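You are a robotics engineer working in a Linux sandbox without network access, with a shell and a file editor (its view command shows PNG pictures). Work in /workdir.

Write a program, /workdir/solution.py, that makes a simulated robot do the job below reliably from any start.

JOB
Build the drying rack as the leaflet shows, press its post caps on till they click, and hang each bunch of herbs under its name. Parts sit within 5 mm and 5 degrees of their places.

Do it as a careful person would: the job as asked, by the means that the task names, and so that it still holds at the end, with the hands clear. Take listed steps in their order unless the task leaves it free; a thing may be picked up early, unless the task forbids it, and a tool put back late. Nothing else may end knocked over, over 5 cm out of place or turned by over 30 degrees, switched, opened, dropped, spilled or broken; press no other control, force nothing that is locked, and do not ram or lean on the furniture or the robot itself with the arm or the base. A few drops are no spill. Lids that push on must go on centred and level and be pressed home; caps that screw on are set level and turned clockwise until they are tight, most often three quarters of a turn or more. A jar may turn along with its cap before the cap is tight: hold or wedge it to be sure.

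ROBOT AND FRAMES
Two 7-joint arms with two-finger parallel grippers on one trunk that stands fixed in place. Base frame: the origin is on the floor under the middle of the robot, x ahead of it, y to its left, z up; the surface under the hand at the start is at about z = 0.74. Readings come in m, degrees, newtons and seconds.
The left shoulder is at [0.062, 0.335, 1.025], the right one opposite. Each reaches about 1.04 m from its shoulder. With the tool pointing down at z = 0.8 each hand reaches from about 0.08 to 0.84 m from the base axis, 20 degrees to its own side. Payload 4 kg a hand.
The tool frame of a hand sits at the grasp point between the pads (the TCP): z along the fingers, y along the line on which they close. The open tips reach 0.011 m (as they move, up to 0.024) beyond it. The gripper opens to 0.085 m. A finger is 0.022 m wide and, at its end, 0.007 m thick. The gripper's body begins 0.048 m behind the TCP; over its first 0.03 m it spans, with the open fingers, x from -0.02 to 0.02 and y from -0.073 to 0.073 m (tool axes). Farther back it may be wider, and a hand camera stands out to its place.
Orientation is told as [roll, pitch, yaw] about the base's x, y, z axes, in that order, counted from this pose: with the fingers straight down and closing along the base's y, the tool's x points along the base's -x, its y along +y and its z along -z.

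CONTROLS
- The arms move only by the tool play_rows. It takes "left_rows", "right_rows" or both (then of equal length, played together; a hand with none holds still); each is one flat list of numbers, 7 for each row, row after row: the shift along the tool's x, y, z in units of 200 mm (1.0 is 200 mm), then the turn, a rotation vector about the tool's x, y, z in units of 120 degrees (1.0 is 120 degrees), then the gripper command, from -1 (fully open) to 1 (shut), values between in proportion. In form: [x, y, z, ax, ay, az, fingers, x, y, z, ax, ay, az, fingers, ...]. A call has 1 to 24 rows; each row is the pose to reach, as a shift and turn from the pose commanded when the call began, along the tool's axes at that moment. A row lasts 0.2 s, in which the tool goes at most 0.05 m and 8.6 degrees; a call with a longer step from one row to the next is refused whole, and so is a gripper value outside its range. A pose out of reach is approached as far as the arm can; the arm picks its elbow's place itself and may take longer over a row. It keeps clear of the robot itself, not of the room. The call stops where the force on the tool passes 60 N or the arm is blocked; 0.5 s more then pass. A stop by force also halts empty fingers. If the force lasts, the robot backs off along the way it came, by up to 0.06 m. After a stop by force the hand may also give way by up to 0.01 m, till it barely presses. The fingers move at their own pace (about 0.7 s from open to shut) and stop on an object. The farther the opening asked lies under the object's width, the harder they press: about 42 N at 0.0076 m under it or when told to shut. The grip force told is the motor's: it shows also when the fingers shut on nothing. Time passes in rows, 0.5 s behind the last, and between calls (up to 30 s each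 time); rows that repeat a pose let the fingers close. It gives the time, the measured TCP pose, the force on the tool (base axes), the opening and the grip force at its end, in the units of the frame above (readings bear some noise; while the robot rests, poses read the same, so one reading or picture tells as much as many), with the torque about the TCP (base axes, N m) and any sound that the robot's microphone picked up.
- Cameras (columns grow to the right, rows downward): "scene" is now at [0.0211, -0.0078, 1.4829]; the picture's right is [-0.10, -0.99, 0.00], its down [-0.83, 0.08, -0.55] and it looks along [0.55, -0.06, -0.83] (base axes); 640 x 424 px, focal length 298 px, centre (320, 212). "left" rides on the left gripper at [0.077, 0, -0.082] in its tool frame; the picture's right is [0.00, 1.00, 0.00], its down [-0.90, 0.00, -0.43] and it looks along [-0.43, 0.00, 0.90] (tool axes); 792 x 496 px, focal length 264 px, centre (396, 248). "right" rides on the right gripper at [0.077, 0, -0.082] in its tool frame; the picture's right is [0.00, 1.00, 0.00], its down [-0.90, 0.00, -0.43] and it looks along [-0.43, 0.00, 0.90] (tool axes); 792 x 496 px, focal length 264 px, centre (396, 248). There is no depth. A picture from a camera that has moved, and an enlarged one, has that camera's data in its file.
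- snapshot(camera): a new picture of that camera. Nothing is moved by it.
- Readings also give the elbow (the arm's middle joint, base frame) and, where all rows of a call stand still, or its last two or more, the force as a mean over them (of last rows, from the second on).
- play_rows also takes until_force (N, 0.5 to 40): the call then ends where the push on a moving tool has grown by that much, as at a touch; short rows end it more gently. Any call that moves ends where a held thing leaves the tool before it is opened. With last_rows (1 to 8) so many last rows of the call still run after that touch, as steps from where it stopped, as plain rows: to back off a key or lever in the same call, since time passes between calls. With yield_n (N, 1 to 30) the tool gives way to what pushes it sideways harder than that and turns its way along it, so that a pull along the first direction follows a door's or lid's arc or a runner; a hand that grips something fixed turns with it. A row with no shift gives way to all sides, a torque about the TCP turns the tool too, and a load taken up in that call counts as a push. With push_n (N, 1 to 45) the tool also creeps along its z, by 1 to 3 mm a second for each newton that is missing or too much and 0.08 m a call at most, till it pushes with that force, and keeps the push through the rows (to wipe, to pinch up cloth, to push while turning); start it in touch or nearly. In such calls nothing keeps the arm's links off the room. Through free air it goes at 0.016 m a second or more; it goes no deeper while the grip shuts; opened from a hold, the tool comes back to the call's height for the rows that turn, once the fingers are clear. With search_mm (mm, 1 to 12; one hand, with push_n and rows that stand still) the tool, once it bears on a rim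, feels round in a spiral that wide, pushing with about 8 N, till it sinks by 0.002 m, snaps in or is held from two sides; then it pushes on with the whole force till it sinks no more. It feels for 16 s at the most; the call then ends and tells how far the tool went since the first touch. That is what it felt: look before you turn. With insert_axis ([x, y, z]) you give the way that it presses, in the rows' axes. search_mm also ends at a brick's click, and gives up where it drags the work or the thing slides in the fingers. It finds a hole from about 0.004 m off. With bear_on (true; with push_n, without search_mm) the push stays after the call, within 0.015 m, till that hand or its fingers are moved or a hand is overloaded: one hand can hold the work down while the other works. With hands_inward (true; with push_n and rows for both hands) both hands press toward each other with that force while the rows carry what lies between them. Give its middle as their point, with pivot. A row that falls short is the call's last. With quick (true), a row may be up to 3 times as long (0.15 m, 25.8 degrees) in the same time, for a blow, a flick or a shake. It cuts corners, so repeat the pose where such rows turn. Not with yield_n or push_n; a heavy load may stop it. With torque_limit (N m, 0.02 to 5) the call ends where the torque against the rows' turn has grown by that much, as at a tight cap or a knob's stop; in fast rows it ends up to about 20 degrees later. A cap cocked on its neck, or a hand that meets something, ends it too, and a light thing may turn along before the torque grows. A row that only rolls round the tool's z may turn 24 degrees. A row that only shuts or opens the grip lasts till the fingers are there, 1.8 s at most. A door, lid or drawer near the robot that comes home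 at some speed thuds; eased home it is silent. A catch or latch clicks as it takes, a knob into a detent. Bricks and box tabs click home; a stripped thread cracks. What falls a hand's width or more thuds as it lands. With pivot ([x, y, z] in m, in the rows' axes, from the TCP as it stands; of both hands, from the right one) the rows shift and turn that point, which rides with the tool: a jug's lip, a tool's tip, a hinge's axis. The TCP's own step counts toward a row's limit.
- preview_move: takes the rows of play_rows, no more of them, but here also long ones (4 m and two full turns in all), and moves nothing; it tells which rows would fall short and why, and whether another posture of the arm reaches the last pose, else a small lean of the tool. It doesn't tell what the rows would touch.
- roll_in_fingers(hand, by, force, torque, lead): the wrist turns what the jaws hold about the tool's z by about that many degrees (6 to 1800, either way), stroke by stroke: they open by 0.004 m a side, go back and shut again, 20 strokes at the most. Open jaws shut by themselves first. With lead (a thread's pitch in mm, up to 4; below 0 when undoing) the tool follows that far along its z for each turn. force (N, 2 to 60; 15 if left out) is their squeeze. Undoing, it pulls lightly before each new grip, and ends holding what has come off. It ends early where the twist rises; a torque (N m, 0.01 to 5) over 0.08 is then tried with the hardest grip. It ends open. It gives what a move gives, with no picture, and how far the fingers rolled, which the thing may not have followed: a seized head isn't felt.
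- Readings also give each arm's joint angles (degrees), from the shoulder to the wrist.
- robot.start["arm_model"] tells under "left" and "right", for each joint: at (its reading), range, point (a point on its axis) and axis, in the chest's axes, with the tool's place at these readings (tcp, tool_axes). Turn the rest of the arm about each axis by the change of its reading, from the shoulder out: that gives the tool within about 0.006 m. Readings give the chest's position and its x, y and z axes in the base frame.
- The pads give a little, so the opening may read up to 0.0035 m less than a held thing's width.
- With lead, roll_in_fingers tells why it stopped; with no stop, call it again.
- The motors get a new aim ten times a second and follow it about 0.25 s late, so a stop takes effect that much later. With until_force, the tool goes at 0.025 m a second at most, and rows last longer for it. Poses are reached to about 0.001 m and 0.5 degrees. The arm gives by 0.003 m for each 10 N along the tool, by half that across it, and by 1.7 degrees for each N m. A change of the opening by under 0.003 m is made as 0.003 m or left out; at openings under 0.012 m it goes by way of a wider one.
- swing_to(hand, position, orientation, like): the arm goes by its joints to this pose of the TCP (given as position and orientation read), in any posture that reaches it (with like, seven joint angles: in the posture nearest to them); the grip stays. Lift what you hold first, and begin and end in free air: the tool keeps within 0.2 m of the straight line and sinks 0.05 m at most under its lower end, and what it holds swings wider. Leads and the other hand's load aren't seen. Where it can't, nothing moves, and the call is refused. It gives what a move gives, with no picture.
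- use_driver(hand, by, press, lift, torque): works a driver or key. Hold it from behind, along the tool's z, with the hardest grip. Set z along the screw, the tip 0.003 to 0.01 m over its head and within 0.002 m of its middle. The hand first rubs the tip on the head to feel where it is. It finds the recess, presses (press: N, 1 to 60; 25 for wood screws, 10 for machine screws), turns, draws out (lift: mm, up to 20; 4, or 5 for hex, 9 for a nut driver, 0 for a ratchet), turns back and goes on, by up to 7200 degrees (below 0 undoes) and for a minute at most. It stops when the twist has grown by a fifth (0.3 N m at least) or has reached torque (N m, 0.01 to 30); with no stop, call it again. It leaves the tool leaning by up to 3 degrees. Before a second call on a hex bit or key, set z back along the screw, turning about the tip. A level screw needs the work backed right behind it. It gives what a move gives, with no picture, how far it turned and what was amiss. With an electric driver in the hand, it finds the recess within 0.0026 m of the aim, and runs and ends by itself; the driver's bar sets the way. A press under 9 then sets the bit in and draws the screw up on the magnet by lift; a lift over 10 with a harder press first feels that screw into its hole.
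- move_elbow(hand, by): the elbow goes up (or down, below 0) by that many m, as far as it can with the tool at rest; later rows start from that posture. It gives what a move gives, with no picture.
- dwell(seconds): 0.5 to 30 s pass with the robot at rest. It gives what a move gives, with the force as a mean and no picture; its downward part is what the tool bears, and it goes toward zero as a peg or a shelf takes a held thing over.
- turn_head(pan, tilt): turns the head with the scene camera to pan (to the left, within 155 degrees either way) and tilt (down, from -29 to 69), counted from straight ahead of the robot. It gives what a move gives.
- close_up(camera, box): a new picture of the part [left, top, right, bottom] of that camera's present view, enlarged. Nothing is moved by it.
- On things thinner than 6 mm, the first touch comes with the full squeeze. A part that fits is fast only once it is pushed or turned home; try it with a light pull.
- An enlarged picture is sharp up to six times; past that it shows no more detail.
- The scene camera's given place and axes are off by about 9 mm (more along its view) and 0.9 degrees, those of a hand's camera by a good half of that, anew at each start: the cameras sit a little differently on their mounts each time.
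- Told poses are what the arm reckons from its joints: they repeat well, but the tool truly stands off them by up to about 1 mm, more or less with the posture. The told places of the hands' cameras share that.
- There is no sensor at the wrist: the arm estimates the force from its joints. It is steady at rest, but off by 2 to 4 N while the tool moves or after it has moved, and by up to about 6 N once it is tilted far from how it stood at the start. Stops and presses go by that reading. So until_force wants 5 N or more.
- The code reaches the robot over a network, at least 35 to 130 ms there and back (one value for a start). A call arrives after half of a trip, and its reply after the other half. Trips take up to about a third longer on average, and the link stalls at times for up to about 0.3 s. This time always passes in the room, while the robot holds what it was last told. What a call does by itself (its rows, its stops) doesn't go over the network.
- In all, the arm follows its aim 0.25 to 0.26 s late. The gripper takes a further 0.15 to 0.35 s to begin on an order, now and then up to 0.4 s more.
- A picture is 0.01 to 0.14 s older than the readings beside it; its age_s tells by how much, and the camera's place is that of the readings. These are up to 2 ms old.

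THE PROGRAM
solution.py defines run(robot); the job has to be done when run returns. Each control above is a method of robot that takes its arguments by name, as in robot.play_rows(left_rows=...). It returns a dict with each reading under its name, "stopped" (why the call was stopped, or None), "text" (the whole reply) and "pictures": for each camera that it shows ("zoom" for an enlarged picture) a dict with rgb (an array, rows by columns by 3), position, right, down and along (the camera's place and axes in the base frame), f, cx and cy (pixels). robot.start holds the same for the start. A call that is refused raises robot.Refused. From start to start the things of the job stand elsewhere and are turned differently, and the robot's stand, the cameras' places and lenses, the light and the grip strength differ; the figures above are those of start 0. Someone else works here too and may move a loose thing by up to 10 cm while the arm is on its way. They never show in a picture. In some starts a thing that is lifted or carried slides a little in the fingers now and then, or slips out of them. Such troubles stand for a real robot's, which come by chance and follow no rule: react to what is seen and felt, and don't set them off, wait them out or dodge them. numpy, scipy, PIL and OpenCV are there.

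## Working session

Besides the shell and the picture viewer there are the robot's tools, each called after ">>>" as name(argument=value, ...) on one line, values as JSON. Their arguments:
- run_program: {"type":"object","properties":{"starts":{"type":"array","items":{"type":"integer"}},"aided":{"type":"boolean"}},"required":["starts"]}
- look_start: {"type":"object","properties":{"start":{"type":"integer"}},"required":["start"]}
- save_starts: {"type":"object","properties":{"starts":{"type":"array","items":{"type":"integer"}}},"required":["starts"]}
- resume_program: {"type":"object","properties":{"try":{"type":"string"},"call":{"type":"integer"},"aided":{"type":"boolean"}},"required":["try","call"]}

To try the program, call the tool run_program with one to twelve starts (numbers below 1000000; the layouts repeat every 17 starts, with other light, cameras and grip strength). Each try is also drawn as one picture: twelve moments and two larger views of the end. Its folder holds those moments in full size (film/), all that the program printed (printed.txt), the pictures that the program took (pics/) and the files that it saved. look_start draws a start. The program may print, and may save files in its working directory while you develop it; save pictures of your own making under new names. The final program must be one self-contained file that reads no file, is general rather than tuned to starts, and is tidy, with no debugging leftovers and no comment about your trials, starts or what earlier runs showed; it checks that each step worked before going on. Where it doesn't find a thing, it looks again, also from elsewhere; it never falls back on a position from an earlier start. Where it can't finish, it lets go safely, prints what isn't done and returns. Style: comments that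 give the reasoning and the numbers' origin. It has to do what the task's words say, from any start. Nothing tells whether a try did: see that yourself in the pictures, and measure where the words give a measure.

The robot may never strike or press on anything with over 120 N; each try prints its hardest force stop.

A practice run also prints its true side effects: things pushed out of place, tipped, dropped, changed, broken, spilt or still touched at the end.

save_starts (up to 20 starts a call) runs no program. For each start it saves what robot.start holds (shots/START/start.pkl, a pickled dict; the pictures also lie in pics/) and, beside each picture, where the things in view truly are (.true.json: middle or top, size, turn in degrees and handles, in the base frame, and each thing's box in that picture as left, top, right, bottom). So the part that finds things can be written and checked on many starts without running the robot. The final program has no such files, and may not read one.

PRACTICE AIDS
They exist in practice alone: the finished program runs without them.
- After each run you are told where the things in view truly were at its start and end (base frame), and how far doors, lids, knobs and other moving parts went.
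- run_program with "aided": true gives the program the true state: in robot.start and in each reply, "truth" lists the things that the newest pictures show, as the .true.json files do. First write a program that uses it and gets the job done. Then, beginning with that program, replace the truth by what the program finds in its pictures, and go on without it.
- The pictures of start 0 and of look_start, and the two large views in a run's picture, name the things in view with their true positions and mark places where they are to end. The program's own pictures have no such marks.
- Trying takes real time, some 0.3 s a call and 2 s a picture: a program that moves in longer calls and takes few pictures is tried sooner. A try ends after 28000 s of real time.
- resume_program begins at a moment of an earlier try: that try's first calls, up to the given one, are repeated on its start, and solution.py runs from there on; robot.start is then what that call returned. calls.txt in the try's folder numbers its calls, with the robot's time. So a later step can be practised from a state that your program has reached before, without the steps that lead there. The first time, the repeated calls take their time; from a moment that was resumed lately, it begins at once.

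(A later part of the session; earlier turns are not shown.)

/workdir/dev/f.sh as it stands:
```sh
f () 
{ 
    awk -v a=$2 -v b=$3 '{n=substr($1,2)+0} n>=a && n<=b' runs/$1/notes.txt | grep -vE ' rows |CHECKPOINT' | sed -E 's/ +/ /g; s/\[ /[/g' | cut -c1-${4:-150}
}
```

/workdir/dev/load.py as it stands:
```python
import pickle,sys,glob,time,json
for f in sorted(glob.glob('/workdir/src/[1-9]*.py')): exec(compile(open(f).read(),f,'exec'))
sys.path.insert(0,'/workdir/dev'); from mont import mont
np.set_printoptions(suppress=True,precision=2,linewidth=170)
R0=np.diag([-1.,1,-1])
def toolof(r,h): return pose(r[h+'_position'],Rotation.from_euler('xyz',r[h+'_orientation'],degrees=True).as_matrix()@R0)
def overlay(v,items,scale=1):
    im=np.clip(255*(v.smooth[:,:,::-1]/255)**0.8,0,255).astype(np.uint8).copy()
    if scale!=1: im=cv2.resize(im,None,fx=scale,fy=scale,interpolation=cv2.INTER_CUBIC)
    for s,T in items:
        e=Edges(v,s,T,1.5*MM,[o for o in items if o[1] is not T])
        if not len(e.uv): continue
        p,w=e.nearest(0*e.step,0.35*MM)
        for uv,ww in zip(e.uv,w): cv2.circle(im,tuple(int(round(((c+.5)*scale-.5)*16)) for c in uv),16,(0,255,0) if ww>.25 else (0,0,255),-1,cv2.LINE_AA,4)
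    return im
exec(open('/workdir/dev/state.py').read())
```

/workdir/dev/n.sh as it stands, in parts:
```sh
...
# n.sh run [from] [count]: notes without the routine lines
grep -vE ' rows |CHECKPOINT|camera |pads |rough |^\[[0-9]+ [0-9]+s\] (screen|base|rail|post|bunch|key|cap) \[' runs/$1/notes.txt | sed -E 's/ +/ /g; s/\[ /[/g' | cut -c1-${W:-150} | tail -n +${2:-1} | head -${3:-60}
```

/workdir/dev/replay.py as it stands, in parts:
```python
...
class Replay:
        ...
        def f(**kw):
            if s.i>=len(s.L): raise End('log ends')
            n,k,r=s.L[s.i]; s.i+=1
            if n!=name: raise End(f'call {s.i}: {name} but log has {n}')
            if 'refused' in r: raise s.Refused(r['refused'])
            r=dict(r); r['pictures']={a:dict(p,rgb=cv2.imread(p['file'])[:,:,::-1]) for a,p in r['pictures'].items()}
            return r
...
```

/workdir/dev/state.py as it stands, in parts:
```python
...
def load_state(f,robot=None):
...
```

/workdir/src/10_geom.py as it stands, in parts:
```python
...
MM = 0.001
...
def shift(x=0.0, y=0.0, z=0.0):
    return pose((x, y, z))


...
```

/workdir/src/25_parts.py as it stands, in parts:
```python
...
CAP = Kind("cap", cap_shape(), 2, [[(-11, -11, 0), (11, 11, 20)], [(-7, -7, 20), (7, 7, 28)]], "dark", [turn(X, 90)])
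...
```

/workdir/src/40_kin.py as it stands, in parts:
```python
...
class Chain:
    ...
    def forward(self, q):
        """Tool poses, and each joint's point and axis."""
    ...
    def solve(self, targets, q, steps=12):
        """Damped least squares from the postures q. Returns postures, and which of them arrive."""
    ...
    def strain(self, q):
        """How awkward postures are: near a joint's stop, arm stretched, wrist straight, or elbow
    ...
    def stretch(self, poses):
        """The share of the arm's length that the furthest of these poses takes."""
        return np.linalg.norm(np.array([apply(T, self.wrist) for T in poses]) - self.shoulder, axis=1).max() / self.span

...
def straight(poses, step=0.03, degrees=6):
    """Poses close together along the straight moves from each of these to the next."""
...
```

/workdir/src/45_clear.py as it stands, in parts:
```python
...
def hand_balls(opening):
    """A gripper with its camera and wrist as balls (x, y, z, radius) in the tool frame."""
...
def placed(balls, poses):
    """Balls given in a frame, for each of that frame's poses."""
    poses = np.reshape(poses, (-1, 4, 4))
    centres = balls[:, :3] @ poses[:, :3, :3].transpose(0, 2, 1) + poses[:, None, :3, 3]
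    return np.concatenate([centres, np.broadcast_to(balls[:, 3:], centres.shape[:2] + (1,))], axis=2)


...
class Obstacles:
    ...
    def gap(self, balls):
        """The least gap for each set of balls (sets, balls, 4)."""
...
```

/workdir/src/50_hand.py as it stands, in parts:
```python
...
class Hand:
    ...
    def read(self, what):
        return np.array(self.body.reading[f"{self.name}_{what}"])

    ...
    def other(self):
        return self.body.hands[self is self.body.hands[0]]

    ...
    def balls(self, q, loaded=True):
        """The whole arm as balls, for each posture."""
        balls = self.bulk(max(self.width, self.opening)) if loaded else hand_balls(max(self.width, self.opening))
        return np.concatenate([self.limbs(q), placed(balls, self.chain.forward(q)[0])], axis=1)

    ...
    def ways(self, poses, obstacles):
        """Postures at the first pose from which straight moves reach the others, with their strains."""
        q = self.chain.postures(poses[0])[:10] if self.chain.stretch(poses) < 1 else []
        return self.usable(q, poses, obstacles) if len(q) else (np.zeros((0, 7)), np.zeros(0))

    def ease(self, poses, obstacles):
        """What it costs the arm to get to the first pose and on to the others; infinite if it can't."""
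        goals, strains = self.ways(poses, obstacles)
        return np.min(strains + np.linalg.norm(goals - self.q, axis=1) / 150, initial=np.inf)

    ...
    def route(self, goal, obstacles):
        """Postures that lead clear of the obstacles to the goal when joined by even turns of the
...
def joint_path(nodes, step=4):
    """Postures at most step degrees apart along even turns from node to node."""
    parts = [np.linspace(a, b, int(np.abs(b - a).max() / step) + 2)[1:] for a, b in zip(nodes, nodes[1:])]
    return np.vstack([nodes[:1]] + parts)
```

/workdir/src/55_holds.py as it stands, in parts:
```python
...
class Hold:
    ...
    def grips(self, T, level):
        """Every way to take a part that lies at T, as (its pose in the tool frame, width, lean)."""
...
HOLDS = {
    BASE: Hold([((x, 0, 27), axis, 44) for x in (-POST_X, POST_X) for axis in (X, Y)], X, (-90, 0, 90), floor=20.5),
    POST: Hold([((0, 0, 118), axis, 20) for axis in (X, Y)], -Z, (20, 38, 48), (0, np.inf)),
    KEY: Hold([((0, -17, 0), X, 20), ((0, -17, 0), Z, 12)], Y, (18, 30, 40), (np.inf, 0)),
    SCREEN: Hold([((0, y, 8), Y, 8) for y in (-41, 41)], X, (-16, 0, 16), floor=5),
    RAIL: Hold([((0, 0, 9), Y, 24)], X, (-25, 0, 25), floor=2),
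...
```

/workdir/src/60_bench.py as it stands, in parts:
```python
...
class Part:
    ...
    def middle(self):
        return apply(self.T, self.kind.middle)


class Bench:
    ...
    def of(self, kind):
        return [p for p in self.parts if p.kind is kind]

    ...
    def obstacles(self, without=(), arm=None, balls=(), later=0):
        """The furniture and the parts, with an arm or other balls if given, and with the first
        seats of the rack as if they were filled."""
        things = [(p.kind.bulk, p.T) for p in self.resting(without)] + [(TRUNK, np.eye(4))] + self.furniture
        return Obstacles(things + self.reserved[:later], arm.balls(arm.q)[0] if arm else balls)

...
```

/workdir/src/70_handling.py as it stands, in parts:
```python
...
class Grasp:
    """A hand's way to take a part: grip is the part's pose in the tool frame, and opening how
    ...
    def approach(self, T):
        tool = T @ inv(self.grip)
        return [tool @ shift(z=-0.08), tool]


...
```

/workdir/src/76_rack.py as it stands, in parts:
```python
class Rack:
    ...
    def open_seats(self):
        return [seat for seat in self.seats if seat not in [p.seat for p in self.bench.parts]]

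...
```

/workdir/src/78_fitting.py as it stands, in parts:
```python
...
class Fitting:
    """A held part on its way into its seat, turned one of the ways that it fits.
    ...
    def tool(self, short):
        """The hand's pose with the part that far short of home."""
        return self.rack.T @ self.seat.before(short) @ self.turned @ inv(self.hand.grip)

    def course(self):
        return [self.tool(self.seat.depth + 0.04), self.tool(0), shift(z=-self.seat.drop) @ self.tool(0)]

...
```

View /workdir/runs/019_start4/film.png

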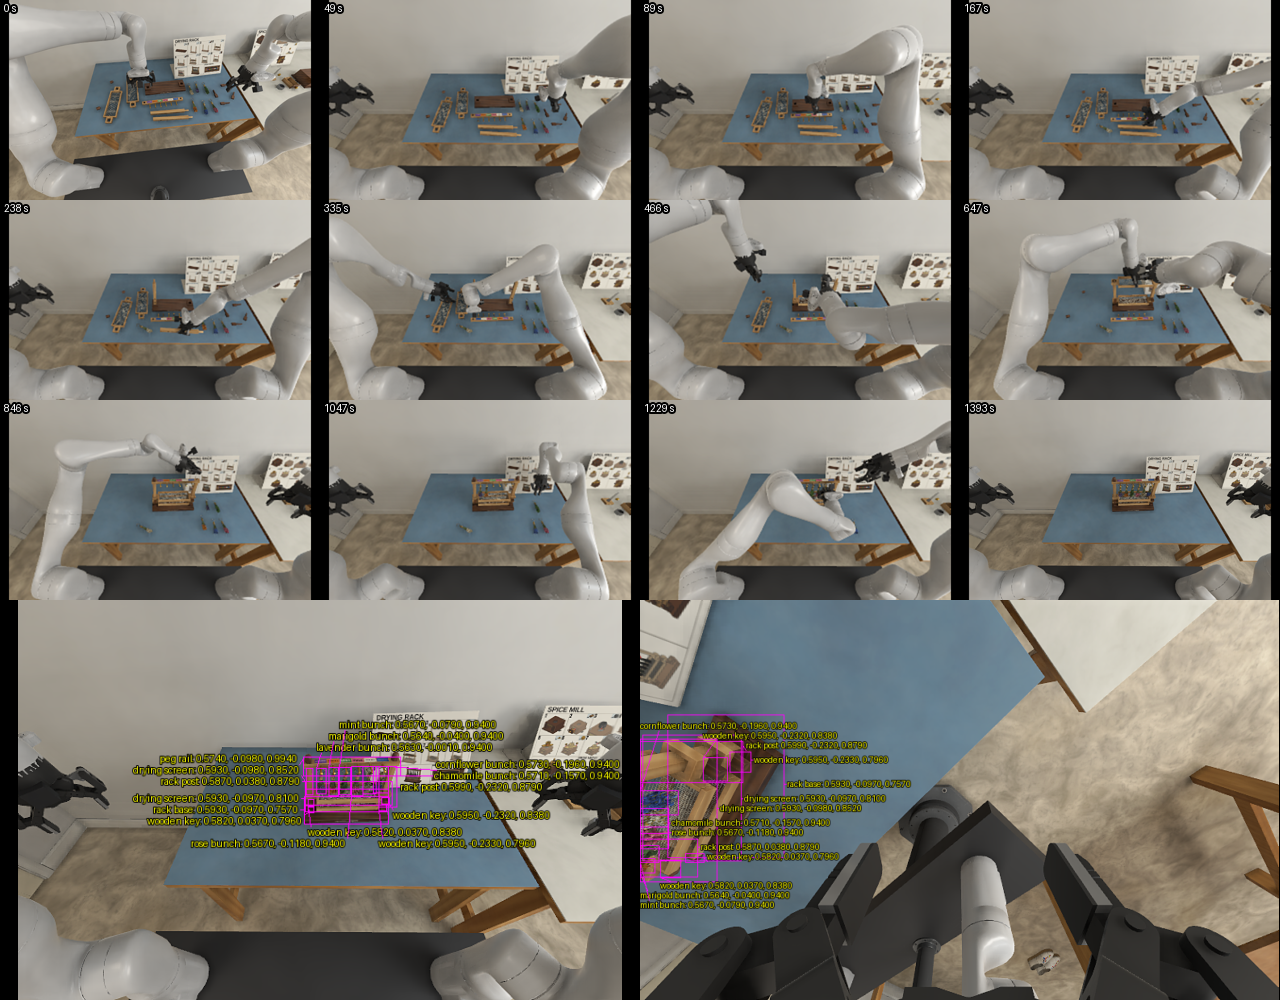

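```bash
cd /workdir; for s in 1 2 3 4; do echo == $s; grep -E 'TROUBLE|holds the (bunch|left cap|right cap)|aside|REPLY|REFUSED|groped|press ' runs/019_start$s/notes.txt | sed -E 's/ +/ /g; s/\[ /[/g' | cut -c1-130; done
```

```text
== 1
[122 240s] TROUBLE the right arm finds no way
[349 668s] REPLY heard: snap
[352 668s] press 0.16 [-0.2 2.4 10.8] snap
[356 674s] holds the left cap 0.82 0.78 [-0.45 0.07 0.23 0. -0.44 -0.17]
[392 731s] REPLY heard: snap
[395 731s] press 0.17 [0.2 -0.4 13.2] snap
[399 737s] holds the right cap 0.83 0.85 [-0.46 -0.48 0.15 0.26 -0.06 -0.07]
[435 798s] holds the bunch for peg 1 0.71 0.84 [-0.24 -1.75 0.01 1. -0.32 -2.66]
[465 846s] holds the bunch for peg 2 0.72 0.88 [-0.16 -2.12 0.15 0.51 -0.22 -2.9 ]
[474 865s] TROUBLE the right arm finds no way
[474 865s] TROUBLE the right arm finds no way
[474 865s] aside bunch 1 3.25 [0.51 -0.4 0.76]
[518 931s] holds the bunch for peg 3 0.72 0.87 [-0.07 -0.87 -0.06 0.29 0.17 -0.94]
[552 990s] holds the bunch for peg 4 0.71 0.88 [-0.24 -1.99 -0.01 1.01 -0.27 -1.06]
[565 1016s] TROUBLE the right arm finds no way
[565 1016s] TROUBLE the right arm finds no way
[565 1016s] aside bunch 5 4.78 [0.49 -0.29 0.75]
[579 1039s] TROUBLE the right arm finds no way
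[579 1039s] TROUBLE the right arm finds no way
[579 1039s] aside bunch 2 4.63 [0.5 -0.29 0.75]
[593 1060s] TROUBLE the right arm finds no way
[593 1060s] TROUBLE the right arm finds no way
== 2
[17 49s] aside bunch 1 3.65 [0.53 -0.38 0.75]
[65 172s] aside rail 2 3.73 [0.49 0.04 0.75]
[266 570s] aside key 4 4.72 [0.51 -0.47 0.75]
[417 834s] REPLY heard: snap
[420 834s] press 0.25 [-0.5 -1.1 9.6] snap
[424 840s] holds the left cap 0.82 0.97 [0.05 0.23 0.2 -0.03 0.09 0.03]
[424 840s] TROUBLE there is no place to lay the cap aside
[424 840s] TROUBLE there is no place to lay the cap aside
[424 840s] TROUBLE there is no place to lay the cap aside
[424 840s] TROUBLE there is no place to lay the cap aside
[424 840s] TROUBLE there is no place to lay the cap aside
[424 840s] TROUBLE there is no place to lay the cap aside
[424 840s] TROUBLE there is no place to lay the cap aside
[424 840s] TROUBLE there is no place to lay the cap aside
[424 840s] TROUBLE there is no place to lay the cap aside
== 3
[17 51s] aside bunch 14 5.4 [0.51 -0.49 0.75]
[64 148s] aside rail 2 3.96 [0.49 -0.06 0.75]
[281 536s] aside key 2 4.48 [0.56 -0.45 0.74]
[482 855s] REPLY heard: snap
[485 856s] press 0.39 [3.1 -0.5 14.6] snap
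[489 861s] holds the left cap 0.73 0.89 [0.13 -0.3 0.24 -0.09 0.09 -0.03]
[489 861s] aside cap 1 3.77 [0.51 0.47 0.75]
[539 935s] REPLY heard: snap
[542 936s] press 0.3 [1.1 -1.3 14.1] snap
[544 942s] TROUBLE the left arm fell short of its way (None)
[553 960s] REPLY heard: pop
[575 988s] REPLY heard: snap
[578 988s] press 0.23 [-0.9 0.4 8.6] snap
[582 994s] holds the right cap 0.84 0.87 [0.19 -0.45 0.2 -0.03 -0.18 -0.04]
[615 1049s] holds the bunch for peg 1 0.68 0.82 [0.31 -2.26 -0.32 -0.04 0.76 -2.28]
[646 1128s] holds the bunch for peg 2 0.68 0.84 [0.33 -1.92 -0.43 -0.04 0.68 -1.65]
[679 1216s] holds the bunch for peg 3 0.73 0.87 [-0.23 -1.55 0.05 0.5 -0.2 -2.56]
[710 1268s] holds the bunch for peg 4 0.69 0.95 [0.32 -2.09 -0.41 0.6 0.88 -0.69]
[740 1318s] holds the bunch for peg 5 0.59 0.9 [0.35 -1.48 -0.31 -0.15 0.73 -1.64]
[773 1373s] holds the bunch for peg 6 0.62 0.93 [-0.01 -1.75 -0.23 0.34 0.12 0.56]
== 4
[32 75s] aside rail 2 3.82 [0.48 -0.09 0.75]
[51 115s] aside bunch 67 3.58 [0.39 0.11 0.75]
[445 787s] REPLY heard: snap
[448 788s] press 0.38 [1.3 1.8 10.9] snap
[452 793s] holds the left cap 0.8 0.87 [-0.2 0.16 0.28 0.13 -0.18 -0.04]
[452 793s] aside cap 1 4.38 [0.52 0.31 0.75]
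[500 900s] REPLY heard: snap
[503 901s] press 0.14 [2.5 2.6 10.9] snap
[507 906s] holds the right cap 0.79 0.89 [-0.3 -0.08 0.1 0.39 -0.66 -0.17]
[540 963s] holds the bunch for peg 1 0.75 0.77 [0.69 -2.58 -0.52 -0.31 1.09 -2.76]
[582 1031s] holds the bunch for peg 2 0.75 0.89 [-0.13 -1.9 0.01 0.31 -0.07 -2.16]
[619 1096s] holds the bunch for peg 3 0.7 0.91 [-0.1 -2.52 -0.01 -0.38 -0.04 -2.37]
[648 1144s] holds the bunch for peg 4 0.65 0.83 [-0.17 -1.5 0.79 0.82 0. -0.85]
[696 1240s] holds the bunch for peg 5 0.58 0.64 [0.39 -3.18 -1.57 0.1 1.03 -1.89]
[696 1240s] aside bunch 16 4.5 [0.43 -0.37 0.75]
[753 1372s] holds the bunch for peg 6 0.55 0.58 [0.34 -2.31 -0.89 -1.67 1.05 5.83]
```

```bash
cd /workdir && for s in 3 4; do grep -E 'inspect' runs/019_start$s/notes.txt | sed -E 's/ +/ /g; s/\[ /[/g; s/^\[[0-9]+ [0-9]+s\] inspect the//' | cut -c1-100; done; python3 - <<'E'
import cv2,glob,numpy as np
ims=[cv2.imread(sorted(glob.glob(f'/workdir/runs/019_start{s}/pics/*.png'))[-1]) for s in (3,4)]
print([i.shape for i in ims])
cv2.imwrite('/workdir/pics/m.png',np.hstack(ims))
E
```

```text
 left post 0.91 17.3 [-0.19 -0.3 0.13 0.17 0.15 0.36]
 right post 0.95 19.23 [0.27 -0.23 0.01 0.08 -0.1 -0.46]
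 lower left key 0.83 2.29 [0.04 -0.45 -0.59 0.07 -0.01 0.05]
 lower right key 0.58 2.31 [0.37 -0.61 -0.54 0.11 0.09 0.06]
 lower screen 0.63 36.87 [-0.36 0.38 -0.59 -0.51 -0.33 -0.36]
 upper left key 0.58 1.23 [-0.07 -0.53 -0.73 0.03 -0.09 -0.02]
 upper right key 0.75 1.72 [0.57 -0.67 -0.6 0.1 0.13 0.12]
 upper screen 0.59 20.98 [-0.05 0.94 -0.72 -0.2 -0.21 -0.26]
 rail 0.62 33.97 [0.82 -0.38 -0.13 -0.89 0.1 0.82]
 left cap 0.25 0.97 [0.07 0.04 0.12 -0.04 -0.02 0. ]
 right cap 1.0 5.64 [0. -0.02 -0.19 -0.11 0.22 -0. ]
 bunch for peg 1 0.84 5.22 [0.16 0.06 -1.33 1.65 -0.56 -1.51]
 bunch for peg 2 0.85 5.02 [-0.17 -0.12 -1.31 1.07 -0.71 -0.76]
 bunch for peg 3 0.71 5.67 [-0.33 -0.18 -1.36 0.03 -0.65 1.38]
 bunch for peg 4 0.81 5.42 [-0.45 0.23 -1.22 0.39 -0.69 0.98]
 bunch for peg 5 0.7 3.63 [-0.65 0.14 -1.1 0.31 -0.63 0.52]
 bunch for peg 6 0.75 4.55 [-1. 0.25 -1.1 -0.61 -0.84 -1.55]
 left post 0.8 14.62 [0.06 -0.23 -0. 0.26 0.13 0.11]
 right post 0.93 21.22 [0.26 -0.12 0. -0.08 -0.04 -0.31]
 lower left key 0.67 1.74 [0.21 -0.49 -0.72 0.06 -0.01 0.05]
 lower right key 0.67 2.38 [0.13 -0.33 -0.41 0.03 0.19 0. ]
 lower screen 0.79 40.17 [0.27 0.14 -0.6 -0.53 0.08 -0.09]
 upper left key 0.67 1.58 [0.03 -0.49 -0.79 0.07 -0.07 -0.02]
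 upper right key 0.58 2.22 [-0.18 -0.2 -0.54 0.01 0.05 -0.03]
 upper screen 0.66 27.44 [0.97 0.17 -0.95 -0.26 -0.33 -0.48]
 rail 0.6 32.56 [-0.71 -0.84 0.03 -0.42 -0.01 0.15]
 left cap 1.0 12.52 [-0.16 -0.14 -0.09 -0.34 -0.04 0. ]
 right cap 0.84 7.57 [-0.3 0.16 0.19 -0.1 0.08 0. ]
 bunch for peg 1 0.79 5.12 [1.12 0.48 -1.16 1.37 -0.39 -1.49]
 bunch for peg 2 0.84 4.71 [0.45 0.07 -1.21 1.34 -0.74 -0.42]
 bunch for peg 3 0.86 6.11 [0.31 0.09 -0.97 0.27 -0.53 -0.26]
 bunch for peg 4 0.76 4.7 [-0.24 0.06 -1.18 0.18 -1.02 0.97]
 bunch for peg 5 0.75 4.09 [-0.94 0.35 -1.05 0.59 -0.34 2.9 ]
 bunch for peg 6 0.8 4.04 [-1.79 0.61 -0.79 -0.24 -0.55 -1.72]
[(496, 792, 3), (496, 792, 3)]
```

View /workdir/pics/m.png

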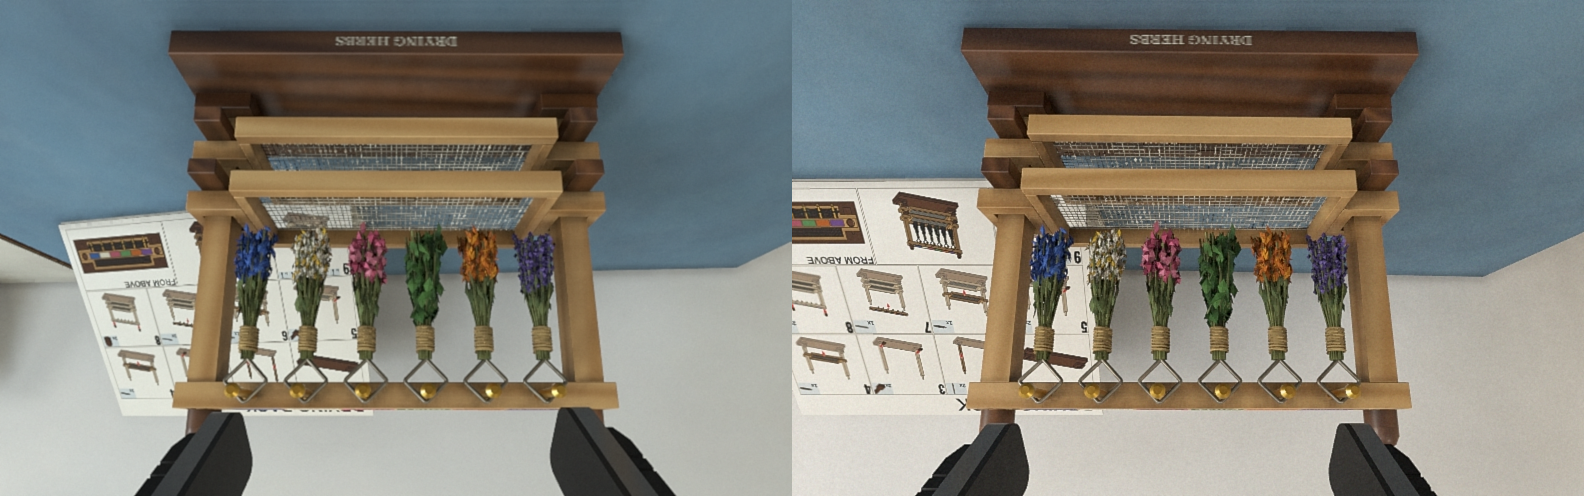

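```bash
cd /workdir && . dev/f.sh; f 019_start3 526 580 170; python3 - <<'E'
import pickle
s,L=pickle.load(open('/workdir/runs/019_start3/log.pkl','rb'))
import numpy as np
for i in range(533,556):
    n,kw,r=L[i]
    k=[x for x in kw if x.endswith('rows')]
    if k:
        h=k[0][:-5]; rows=np.array(kw[k[0]]).reshape(-1,7)
        print(i+1,h,len(rows),(rows[-1,:3]*200).round(1),round(rows[-1,6],2),r[h+'_position'],r[h+'_orientation'],r[h+'_wrist_force'],r[h+'_width'],r.get('heard'))
E
```

```text
[527 925s] pushed 5.0 4.82 [1.3 -1.2 2.6]
[529 925s] measure 2 0.84 0.86 390 [0.15 -0.03 -0.08 -0.06 -0.24 -0.03] [0.08 0.03 0.19 0.06 -0. -0.03] [-0.19 -0.01 -1.14]
[529 925s] reach 7.0 3.95 [-0.17 0.05 -3.95]
[530 927s] pressing -0.2 
[531 929s] pressing 2.5 
[532 930s] pressing 3.9 
[533 930s] pressing 6.3 
[534 931s] pressing 7.3 
[535 932s] pressing 8.6 
[536 933s] pressing 10.2 
[537 934s] pressing 11.9 
[538 934s] pressing 13.6 
[539 935s] REPLY heard: snap
[539 935s] pressing 14.0 snap
[542 936s] measure 2 0.86 0.87 373 [-0.46 -0. -0.18 -0.19 0.76 0.02] [0.24 1.58 -0.08 -0.01 0.01 0.4 ] [-0.11 -0.21 -1.23]
[542 936s] press 0.3 [1.1 -1.3 14.1] snap
[544 942s] TROUBLE the left arm fell short of its way (None)
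[544 942s] fill the right cap right 0.83 [0.61 -0.18 1.02]
[548 951s] confirm cap 0.53 0.84 45 [-0.78 0.93 0.77 0.01 -0. 0.6 ]
[551 958s] took cap 21.5 26.8 [-1.3 0.7 -1.2]
[552 958s] confirm cap 0.17 0.68 31 [-0.93 -2.22 -0.73 0. -0.02 0.56]
[553 960s] REPLY heard: pop
[557 972s] watch 38 [0.45 0.89 -0.02]
[558 972s] rack 0 0.64 399 [-0.07 -0.97 -0.45 0.08 0.01 -0.38]
[560 972s] measure 2 0.87 0.74 322 [-2.25 0.07 1.66 -0.3 -0.91 0.24] [-0.78 -1.34 0.59 0.15 0.04 -0.09] [0.6 0.76 -0.11]
[563 975s] measure 2 0.91 0.82 401 [-0.17 -0.02 0.2 -0.07 -0.42 0.05] [-0.14 0.29 -0.32 -0.09 -0.02 -0.07] [0.68 0.55 -0.09]
[563 975s] aim 12.0 [0.42 -0.64 -0.29]
[566 981s] pushed 5.0 4.8 [-1.6 -0.3 -0.3]
[568 981s] measure 2 0.84 0.85 363 [-0.16 0.13 0.39 0.04 0.46 -0.01] [-0.11 0.07 -0.19 -0.04 -0.01 -0.07] [0.72 0.39 -0.04]
[568 981s] reach 7.0 4.93 [-0.02 0.09 -4.93]
[569 983s] pressing 0.1 
[570 984s] pressing 0.5 
[571 984s] pressing 2.8 
[572 985s] pressing 5.7 
[573 986s] pressing 9.1 
[574 987s] pressing 12.2 
[575 988s] REPLY heard: snap
[575 988s] pressing 12.5 snap
[578 988s] measure 2 0.73 0.91 327 [-0.12 -0.13 -0.2 0.11 0.46 -0.12] [-0.54 0.26 -0.04 0.04 -0.02 0.05] [0.8 0.36 -0. ]
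[578 988s] press 0.23 [-0.9 0.4 8.6] snap
534 left 1 [ 1.4 -0.   1.4] 0.67 [0.6044, -0.1697, 1.0338] [0.3, -45.5, -48.6] [1.8, -1.5, 9.9] 0.0218 None
535 left 1 [ 1.4 -0.   1.4] 0.67 [0.6041, -0.17, 1.0337] [0.4, -45.7, -48.6] [1.7, -1.3, 11.2] 0.0218 None
536 left 1 [ 1.4 -0.   1.4] 0.67 [0.6042, -0.1697, 1.0336] [0.3, -45.9, -48.6] [1.5, -1.5, 12.8] 0.0218 None
537 left 1 [ 1.4 -0.   1.4] 0.67 [0.6049, -0.1703, 1.0335] [0.4, -46.1, -48.6] [1.6, -1.1, 14.5] 0.0218 None
538 left 1 [ 1.4 -0.   1.4] 0.67 [0.6048, -0.1701, 1.0334] [0.4, -46.3, -48.7] [1.5, -1.3, 16.2] 0.0218 None
539 left 1 [ 1.4 -0.   1.4] 0.67 [0.6055, -0.1696, 1.0322] [0.5, -46.5, -48.8] [0.8, -1.0, 16.6] 0.0218 snap
540 left 1 [-2.5  0.  -2.4] 0.67 [0.6052, -0.1696, 1.0323] [0.5, -46.2, -48.7] [1.1, -1.3, 14.1] 0.0218 None
543 left 1 [0. 0. 0.] 0.25 [0.6054, -0.1697, 1.033] [0.4, -45.1, -48.6] [2.0, -1.9, 2.1] 0.0318 None
544 left 8 [  0.   0. -70.] 0.25 [0.5701, -0.1327, 1.0701] [0.4, -45.0, -48.6] [2.4, -1.4, 1.8] 0.0318 None
545 left 20 [ 456.1  247.3 -468.4] 0.25 [0.3201, 0.5202, 1.0796] [0.1, -0.2, -135.2] [1.0, -1.1, 0.0] 0.0318 None
546 right 7 [ -1.  -37.   94.6] -1.0 [0.6155, -0.247, 1.0839] [-0.2, -45.2, 89.9] [-2.5, 1.1, -0.3] 0.0851 None
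547 right 1 [0. 0. 0.] 0.2 [0.6153, -0.2472, 1.0841] [-0.2, -45.2, 89.8] [-2.5, 1.0, -0.4] 0.0337 None
549 right 6 [-0.4  2.1 44.5] 0.2 [0.6129, -0.2148, 1.0534] [-0.2, -44.7, 90.3] [-0.8, 0.7, 0.1] 0.0337 None
550 right 11 [-0.2 -0.4 35. ] 0.2 [0.6139, -0.1904, 1.0289] [-0.2, -44.7, 90.3] [-1.1, 0.7, -1.1] 0.0337 None
551 right 1 [0. 0. 0.] 0.67 [0.6139, -0.1906, 1.029] [-0.2, -44.7, 90.3] [-1.3, 0.7, -1.2] 0.0215 None
553 right 7 [-35.2  -0.  -35.5] 0.67 [0.6131, -0.1903, 1.0786] [-0.2, -44.7, 90.3] [-1.3, 1.3, -1.0] 0.0215 pop
554 right 2 [-2.6 -0.5  1. ] 0.67 [0.6142, -0.1877, 1.0797] [1.3, -45.2, 88.3] [-0.5, -0.4, 0.1] 0.0215 None
555 left 19 [ 86.5 227.6 -30.7] 0.25 [0.5426, 0.4204, 1.1104] [-45.9, -21.6, 119.1] [1.7, 0.7, 0.5] 0.0318 None
556 left 19 [ 390.   114.5 -326.2] 0.25 [0.4707, -0.0957, 1.1002] [-2.2, -62.8, -27.9] [2.4, -0.6, 2.1] 0.0318 None
```

```bash
cd /workdir && . dev/f.sh; f 019_start1 112 135 150; ls runs/019_start1/state_* | tr '\n' ' ' | sed 's#runs/019_start1/state_##g'; cat > dev/t_way.py <<'E'
exec(open('/workdir/dev/replay.py').read())
B=load_state(sys.argv[1]); b=B.bench
hand=[h for h in B.hands if h.load][0]; seat=B.rack.open_seats()[0]
print(seat.name,hand.name,hand.tool[:3,3],hand.q,'other',hand.other.tool[:3,3])
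fs=[Fitting(B.rack,hand,seat,t) for t in seat.turns]; print([f.ease() for f in fs]); f=min(fs,key=Fitting.ease)
poses=f.course(); obs=b.obstacles(arm=hand.other)
goals,strains=hand.ways(poses,obs); print(goals,strains)
for g in goals[np.argsort(strains+np.linalg.norm(goals-hand.q,axis=1)/150)][:10]:
    t=time.time(); r=hand.route(g,obs); print(g,obs.gap(hand.balls(np.array([hand.q,g])))/MM,None if r is None else len(r),round(time.time()-t,1))
print(poses[0][:3,3],poses[0][:3,2])
E
python3 dev/t_way.py runs/019_start1/state_565.pkl
```

```text
[112 223s] pushed 33.0 33.22 [-1.6 -0.4 0.3]
[114 223s] measure 2 0.82 0.83 368 [-0.73 -0.27 0.77 -0.58 -0.5 -0.23] [0.04 -0.11 -0.16 -0.08 0.05 0.02] [-0.01 -0.64 1.21]
[114 223s] reach 35.0 32.45 [32.09 -4.81 -0.17]
[115 230s] pushed -2.0 -0.96 [-3.8 -1.4 3.1]
[117 230s] measure 2 0.72 0.73 355 [-0.02 -0.13 -0.06 -0.43 0.07 0.63] [-0.61 0.52 -0.55 -0.1 -0.07 -0.04] [-0.11 -0.75 1.22]
[117 230s] reach 0.0 -0.1 [-0.11 -0.1 -0.46]
[121 236s] holds the lower left key 0.89 0.83 [-0.02 -1.17 0.15 2.3 1.12 -0.03]
[121 236s] fill the lower right key right 1.71 [0.65 -0.47 0.74]
[122 240s] TROUBLE the right arm finds no way
[122 240s] fill the lower right key right 3.06 [0.6 -0.58 0.74]
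[126 254s] confirm key 0.98 0.97 113 [0.81 1.53 -0.91 -0.02 0.01 0.35]
[129 260s] took key 20.1 31.2 [3. -0.8 -0.2]
[130 260s] confirm key 0.92 0.86 99 [0. 0.92 -0.16 0.06 -0.01 -0.31]
[134 278s] watch 26 [0.9 -0.04 -0.44]
[135 278s] rack 0 0.87 189 [-1.07 -0.64 2.13 0.35 0.1 0.02]
0.pkl 100.pkl 121.pkl 122.pkl 131.pkl 153.pkl 162.pkl 188.pkl 199.pkl 222.pkl 231.pkl 252.pkl 262.pkl 287.pkl 296.pkl 30.pkl 317.pkl 327.pkl 356.pkl 366.pkl 399.pkl 410.pkl 435.pkl 445.pkl 465.pkl 474.pkl 480.pkl 488.pkl 518.pkl 528.pkl 54.pkl 552.pkl 565.pkl 571.pkl 579.pkl 585.pkl 593.pkl 63.pkl 89.pkl the bunch for peg 5 right [ 0.51 -0.26  0.82] [  43.2   47.3   55.9  103.8  -47.3   55.8 -150.3] other [0.32 0.52 1.08]
[inf, np.float64(3.3114537415363596)]
[[ 67.69  50.36  -3.12 136.17 102.88  91.02  -6.03]
 [ 57.83  52.09 -16.26 135.81 103.6  101.24  -3.65]
 [ 48.42  55.72 -29.23 135.48 105.01 112.1   -0.85]] [1.82 2.05 3.47]
[ 67.69  50.36  -3.12 136.17 102.88  91.02  -6.03] [12.24 15.53] None 0.3
[ 57.83  52.09 -16.26 135.81 103.6  101.24  -3.65] [12.24 15.53] None 0.3
[ 48.42  55.72 -29.23 135.48 105.01 112.1   -0.85] [12.24 15.53] None 0.3
[ 0.46 -0.1   0.97] [ 0.99 -0.13 -0.05]
```

```bash
cd /workdir && cat src/40_kin.py; cat >> dev/t_way.py <<'E'
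self=hand; goal=goals[0]; obstacles=obs
ends = np.array([self.q, goal])
mixed = ends[0] + np.array([0, 0, 0.3, 0.5, 0.7, 1, 1])[:, None] * (ends[1] - ends[0])
for q, T in zip(mixed[1:-1], self.chain.forward(mixed[1:-1])[0]):
    tg=[shift(-back, out * self.side, up) @ T for back, out, up in itertools.product((0, 0.1, 0.2), (0, 0.15), (0, 0.07, 0.15, 0.25, 0.35))]
    v,arr=self.chain.solve(np.array(tg),[q]*len(tg))
    ok=arr&np.isfinite(self.chain.strain(v)); ok2=ok&(obs.gap(self.balls(v))>0.03)
    print(T[:3,3],T[:3,2],arr.sum(),ok.sum(),ok2.sum())
    for e in (0,1):
        print(e,[round(obs.gap(self.balls(joint_path(np.array([ends[e],x])))).min()/MM) for x in v[ok2]])
E
python3 dev/t_way.py runs/019_start1/state_565.pkl | tail -15
```

```text
# ---------------------------------------------------------------- kinematics

class Chain:
    """One arm's joints, from robot.start["arm_model"]. Joint angles are in degrees, and all
    methods work on many postures at once."""

    def __init__(self, model, chest):
        self.rest = np.array(model["at"])
        self.low, self.high = np.array(model["range"]).T
        self.points = apply(chest, model["point"])
        self.axes = unit(np.array(model["axis"]) @ chest[:3, :3].T)
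        self.tool = chest @ pose(model["tcp"], Rotation.from_matrix(np.array(model["tool_axes"]).T).as_matrix())
        self.cross = np.array([np.cross(np.eye(3), a) for a in self.axes])
        self.shoulder, self.wrist = self.points[1], apply(inv(self.tool), self.points[5])
        self.span = np.linalg.norm(np.diff(self.points[[1, 3, 5]], axis=0), axis=1).sum()

    def forward(self, q):
        """Tool poses, and each joint's point and axis."""
        q = np.radians(np.atleast_2d(q) - self.rest)
        R, t = np.tile(np.eye(3), (len(q), 1, 1)), np.zeros((len(q), 3))
        points, axes = np.zeros((2, len(q), 7, 3))
        for j, K in enumerate(self.cross):
            points[:, j], axes[:, j] = R @ self.points[j] + t, R @ self.axes[j]
            R = R @ (np.eye(3) + np.sin(q[:, j, None, None]) * K + (1 - np.cos(q[:, j, None, None])) * (K @ K))
            t = points[:, j] - R @ self.points[j]
        T = np.tile(np.eye(4), (len(q), 1, 1))
        T[:, :3, :3], T[:, :3, 3] = R @ self.tool[:3, :3], R @ self.tool[:3, 3] + t
        return T, points, axes

    def solve(self, targets, q, steps=12):
        """Damped least squares from the postures q. Returns postures, and which of them arrive."""
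        q = np.array(np.atleast_2d(q), float)
        targets = np.broadcast_to(targets, (len(q), 4, 4))
        lever = np.r_[1, 1, 1, 0.3, 0.3, 0.3]  # a turn counts at the hand's length
        for step in range(steps + 1):
            T, points, axes = self.forward(q)
            spin = Rotation.from_matrix(targets[:, :3, :3] @ T[:, :3, :3].transpose(0, 2, 1)).as_rotvec()
            error = np.hstack([targets[:, :3, 3] - T[:, :3, 3], spin]) * lever
            size = np.linalg.norm(error, axis=1)
            if step == steps or size.max() < 0.2 * MM:
                return q, size < 1 * MM
            J = np.concatenate([np.cross(axes, T[:, None, :3, 3] - points), axes], axis=2) * lever
            damping = (1e-4 + 0.1 * size ** 2)[:, None, None] * np.eye(6)
            q += np.degrees(J @ np.linalg.solve(J.transpose(0, 2, 1) @ J + damping, error[..., None]))[..., 0]

    def strain(self, q):
        """How awkward postures are: near a joint's stop, arm stretched, wrist straight, or elbow
        low or turned in. Infinite within 4 degrees of a stop or 15 of a straight elbow."""
        q = np.atleast_2d(q)
        room = np.minimum(q - self.low, self.high - q)
        elbow = self.forward(q)[1][:, 3]
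        cost = np.sum(np.maximum(0, 1 - room / (30, 30, 30, 20, 30, 25, 25)) ** 2, axis=1) * 3
        cost += np.maximum(0, 1 - q[:, 3] / 45) ** 2 * 6 + np.maximum(0, 1 - np.abs(q[:, 5]) / 25) ** 2
        cost += ((self.shoulder[2] + 0.42 - elbow[:, 2]) / 0.35) ** 2 + (q[:, 2] / 130) ** 2
        cost += (np.maximum(0, 0.2 - elbow[:, 1] * np.sign(self.shoulder[1])) / 0.2) ** 2
        return np.where((room.min(1) > 4) & (q[:, 3] > 15), cost, np.inf)

    def stretch(self, poses):
        """The share of the arm's length that the furthest of these poses takes."""
        return np.linalg.norm(np.array([apply(T, self.wrist) for T in poses]) - self.shoulder, axis=1).max() / self.span

    def postures(self, target):
        """Different postures that reach a pose, the easiest first."""
        limits = (-70, 10, -60, 40, -150, -100, -170), (70, 80, 60, 120, 150, 100, 170)
        q, arrived = self.solve(target, np.random.default_rng(0).uniform(*limits, (60, 7)), 20)
        q = wrap(q)
        cost = np.where(arrived, self.strain(q), np.inf)
        kept = []
        for i in np.argsort(cost)[:np.isfinite(cost).sum()]:
            if all(np.abs(q[i] - k).max() > 12 for k in kept):
                kept.append(q[i])
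        return np.array(kept).reshape(-1, 7)

    def trace(self, q, poses):
        """The postures (steps, starts, 7) through which the arm follows poses from each start q,
        and the greatest strain on each way. The arm moves its joints as little as it can."""
        steps, fine = [np.atleast_2d(q)], True
        for T in poses:
            q, arrived = self.solve(T, steps[-1], 5)
            fine &= arrived & (np.abs(q - steps[-1]).max(1) < 25)
            steps.append(q)
        steps = np.array(steps[1:])
        return steps, np.where(fine, self.strain(steps.reshape(-1, 7)).reshape(len(steps), -1).max(0), np.inf)


def stride(A, B, step, degrees):
    """How many steps of this length and turn lie between two poses."""
    distance, angle = apart(A, B)
    return max(distance / step, angle / degrees)


def straight(poses, step=0.03, degrees=6):
    """Poses close together along the straight moves from each of these to the next."""
    filled = [poses[0]]
    for A, B in zip(poses, poses[1:]):
        count = int(stride(A, B, step, degrees)) + 1
        filled += [between(A, B, (i + 1) / count) for i in range(count)]
    return filled


def paced(poses, step, degrees):
    """Rows along poses, none longer than these steps, speeding up and slowing down over two
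    rows. Each list is for one call, and repeats its last row so that the arm settles."""
    way = np.cumsum([0] + [stride(A, B, step, degrees) + 1e-9 for A, B in zip(poses, poses[1:])])
    calls = int(way[-1] / 20) + 1
    for part in range(calls):
        length = way[-1] / calls
        count = int(np.ceil(length)) + (2 if length > 2 else 1 if length > 0.3 else 0)
        speeds = np.minimum(np.minimum(np.arange(count) + 1, count - np.arange(count)), 3)
        marks = np.interp(length * (part + np.cumsum(speeds) / speeds.sum()), way, np.arange(len(poses)))
        index = np.minimum(marks.astype(int), len(poses) - 2)
        rows = [between(poses[i], poses[i + 1], mark - i) for i, mark in zip(index, marks)]
        yield rows + rows[-1:]


[ 0.51 -0.26  0.82] [-0. -0. -1.] 30 23 20
0 [-10, -15, 12, 12, 12, 12, 12, 12, 12, 12, 12, 12, 12, 12, 12, 12, 12, 12, 12, 12]
1 [8, -4, 11, 14, 10, 5, -3, 16, 16, 15, 11, 16, 12, 8, -2, -8, -2, -8, 16, 3]
[ 0.29 -0.32  0.83] [-0.48 -0.55 -0.68] 30 19 18
0 [12, 12, 10, 12, 12, 12, 12, 12, 12, 12, 12, 11, 10, 12, 12, 12, 12, 11]
1 [14, 12, 2, 16, 16, 12, 3, -7, 16, 16, 16, -2, 16, 16, 11, -3, -8, -10]
[ 0.29 -0.38  0.91] [-0.24 -0.92 -0.31] 29 14 11
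0 [12, 12, 12, 12, 12, 12, 12, 12, 12, 12, 12]
1 [16, 14, 11, -5, 16, 14, 13, 4, -13, 13, -7]
[ 0.39 -0.36  0.97] [ 0.34 -0.94 -0.05] 30 14 8
0 [12, 12, 12, 12, 12, 12, 12, 12]
1 [16, 13, 8, -4, 8, -7, -1, 5]
[ 0.46 -0.1   0.97] [ 0.99 -0.13 -0.05] 30 16 2
0 [12, 11]
1 [6, -37]
```

```bash
cd /workdir && cat > dev/t_cap.py <<'E'
exec(open('/workdir/dev/replay.py').read())
for st in ('state_424','state_'+sys.argv[1]):
    B=load_state(f'/workdir/runs/019_start2/{st}.pkl'); b=B.bench
    cap=max([p for p in b.of(CAP) if not p.seat],key=lambda p:p.middle[0]); print(cap.middle,cap.T[:3,2])
    obs=b.obstacles([cap])
    for grip,width,lean in HOLDS[CAP].grips(cap.T,b.level):
        g=Grasp(None,grip,width,width+0.012,0)
        if abs(lean)<=30: print(int(lean),round(obs.gap(placed(hand_balls(g.opening),straight(g.approach(cap.T),0.01))).min()/MM),round(B.hands[0].chain.stretch(g.approach(cap.T)),2), len(B.hands[0].ways(g.approach(cap.T),obs)[0]),end=' | ')
    print()
E
ls runs/019_start2/state_* | sed 's#runs/019_start2/state_##g' | sort -n | tr '\n' ' '; python3 dev/t_cap.py $(ls runs/019_start2/state_* | sed 's#runs/019_start2/state_##g; s/.pkl//' | sort -n | sed -n 2p)
```

```text
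0.pkl 65.pkl 72.pkl 96.pkl 109.pkl 131.pkl 141.pkl 162.pkl 173.pkl 198.pkl 208.pkl 234.pkl 244.pkl 266.pkl 282.pkl 290.pkl 310.pkl 320.pkl 344.pkl 354.pkl 383.pkl 395.pkl 424.pkl [0.83 0.19 0.75] [-0.85 -0.53  0.  ]
-30 11 1.29 0 | -22 11 1.24 0 | -15 11 1.19 0 | -7 11 1.13 0 | 0 10 1.08 0 | 7 11 1.03 0 | 15 11 0.99 0 | 22 11 0.95 0 | 30 -2 0.92 0 | -30 -15 0.91 0 | -22 8 0.95 0 | -15 11 0.99 0 | -7 11 1.03 0 | 0 10 1.08 0 | 7 11 1.13 0 | 15 11 1.19 0 | 22 11 1.24 0 | 30 11 1.29 0 | 
[0.83 0.19 0.75] [-0.85 -0.53  0.  ]
-30 11 1.29 0 | -22 11 1.24 0 | -15 11 1.19 0 | -7 11 1.13 0 | 0 10 1.08 0 | 7 11 1.03 0 | 15 11 0.99 10 | 22 11 0.95 10 | 30 11 0.92 10 | -30 11 0.91 10 | -22 11 0.95 10 | -15 11 0.99 10 | -7 11 1.03 0 | 0 10 1.08 0 | 7 11 1.13 0 | 15 11 1.19 0 | 22 11 1.24 0 | 30 11 1.29 0 | 
```

```bash
cd /workdir && grep -E ' (path|rack|aside|fill) ' runs/019_start2/notes.txt | sed -E 's/ +/ /g; s/\[ /[/g' | cut -c1-110 | head -24
```

```text
[17 49s] path 6 [0.63 0.03] -90.05 ['rail', 'bunch']
[17 49s] aside bunch 1 3.65 [0.53 -0.38 0.75]
[33 86s] path 5 [0.64 0.02] -95.05 ['rail']
[42 106s] path 5 [0.64 0.02] -90.05 []
[57 139s] rack 0 0.79 198 [-0.28 1.07 0.21 0.15 -0.22 -0.12]
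[57 139s] fill the left post right 2.34 [0.46 0.08 0.75]
[65 172s] aside rail 2 3.73 [0.49 0.04 0.75]
[78 210s] rack 0 0.83 175 [-0.34 -1.28 0.36 0.01 0.03 0.1 ]
[96 232s] fill the right post right 2.6 [0.38 0.01 0.75]
[114 280s] rack 0 0.83 208 [-0.07 -2.31 -0.19 -0.04 0.07 0.11]
[131 300s] fill the lower left key right 2.29 [0.51 -0.46 0.74]
[145 337s] rack 0 0.71 363 [-0.34 -0.9 -0.42 -0.09 -0.1 0.03]
[162 362s] fill the lower right key right 2.34 [0.62 -0.4 0.75]
[178 406s] rack 0 0.84 219 [-1.52 -3.82 0.68 0.53 0.28 -0.19]
[198 432s] fill the lower screen left 2.03 [0.55 0.41 0.75]
[213 469s] rack 0 0.89 254 [0.98 -0.45 3.32 0.68 0.04 -0.12]
[234 503s] fill the upper left key right 4.11 [0.45 -0.37 0.74]
[249 546s] rack 0 0.7 525 [2.22 1.29 -1.26 0.23 -0.01 -0.3 ]
[266 570s] aside key 4 4.72 [0.51 -0.47 0.75]
[282 605s] fill the upper right key right 1.45 [0.51 -0.47 0.75]
[293 627s] rack 0 0.72 345 [-0.27 -1.59 -1.55 0.46 0.02 -0.31]
[310 649s] fill the upper screen left 2.1 [0.53 0.29 0.75]
[325 686s] rack 0 0.77 358 [0.79 -0.25 1.98 0.53 0.03 -0.16]
[344 718s] fill the rail left 2.32 [0.49 0.04 0.75]
```

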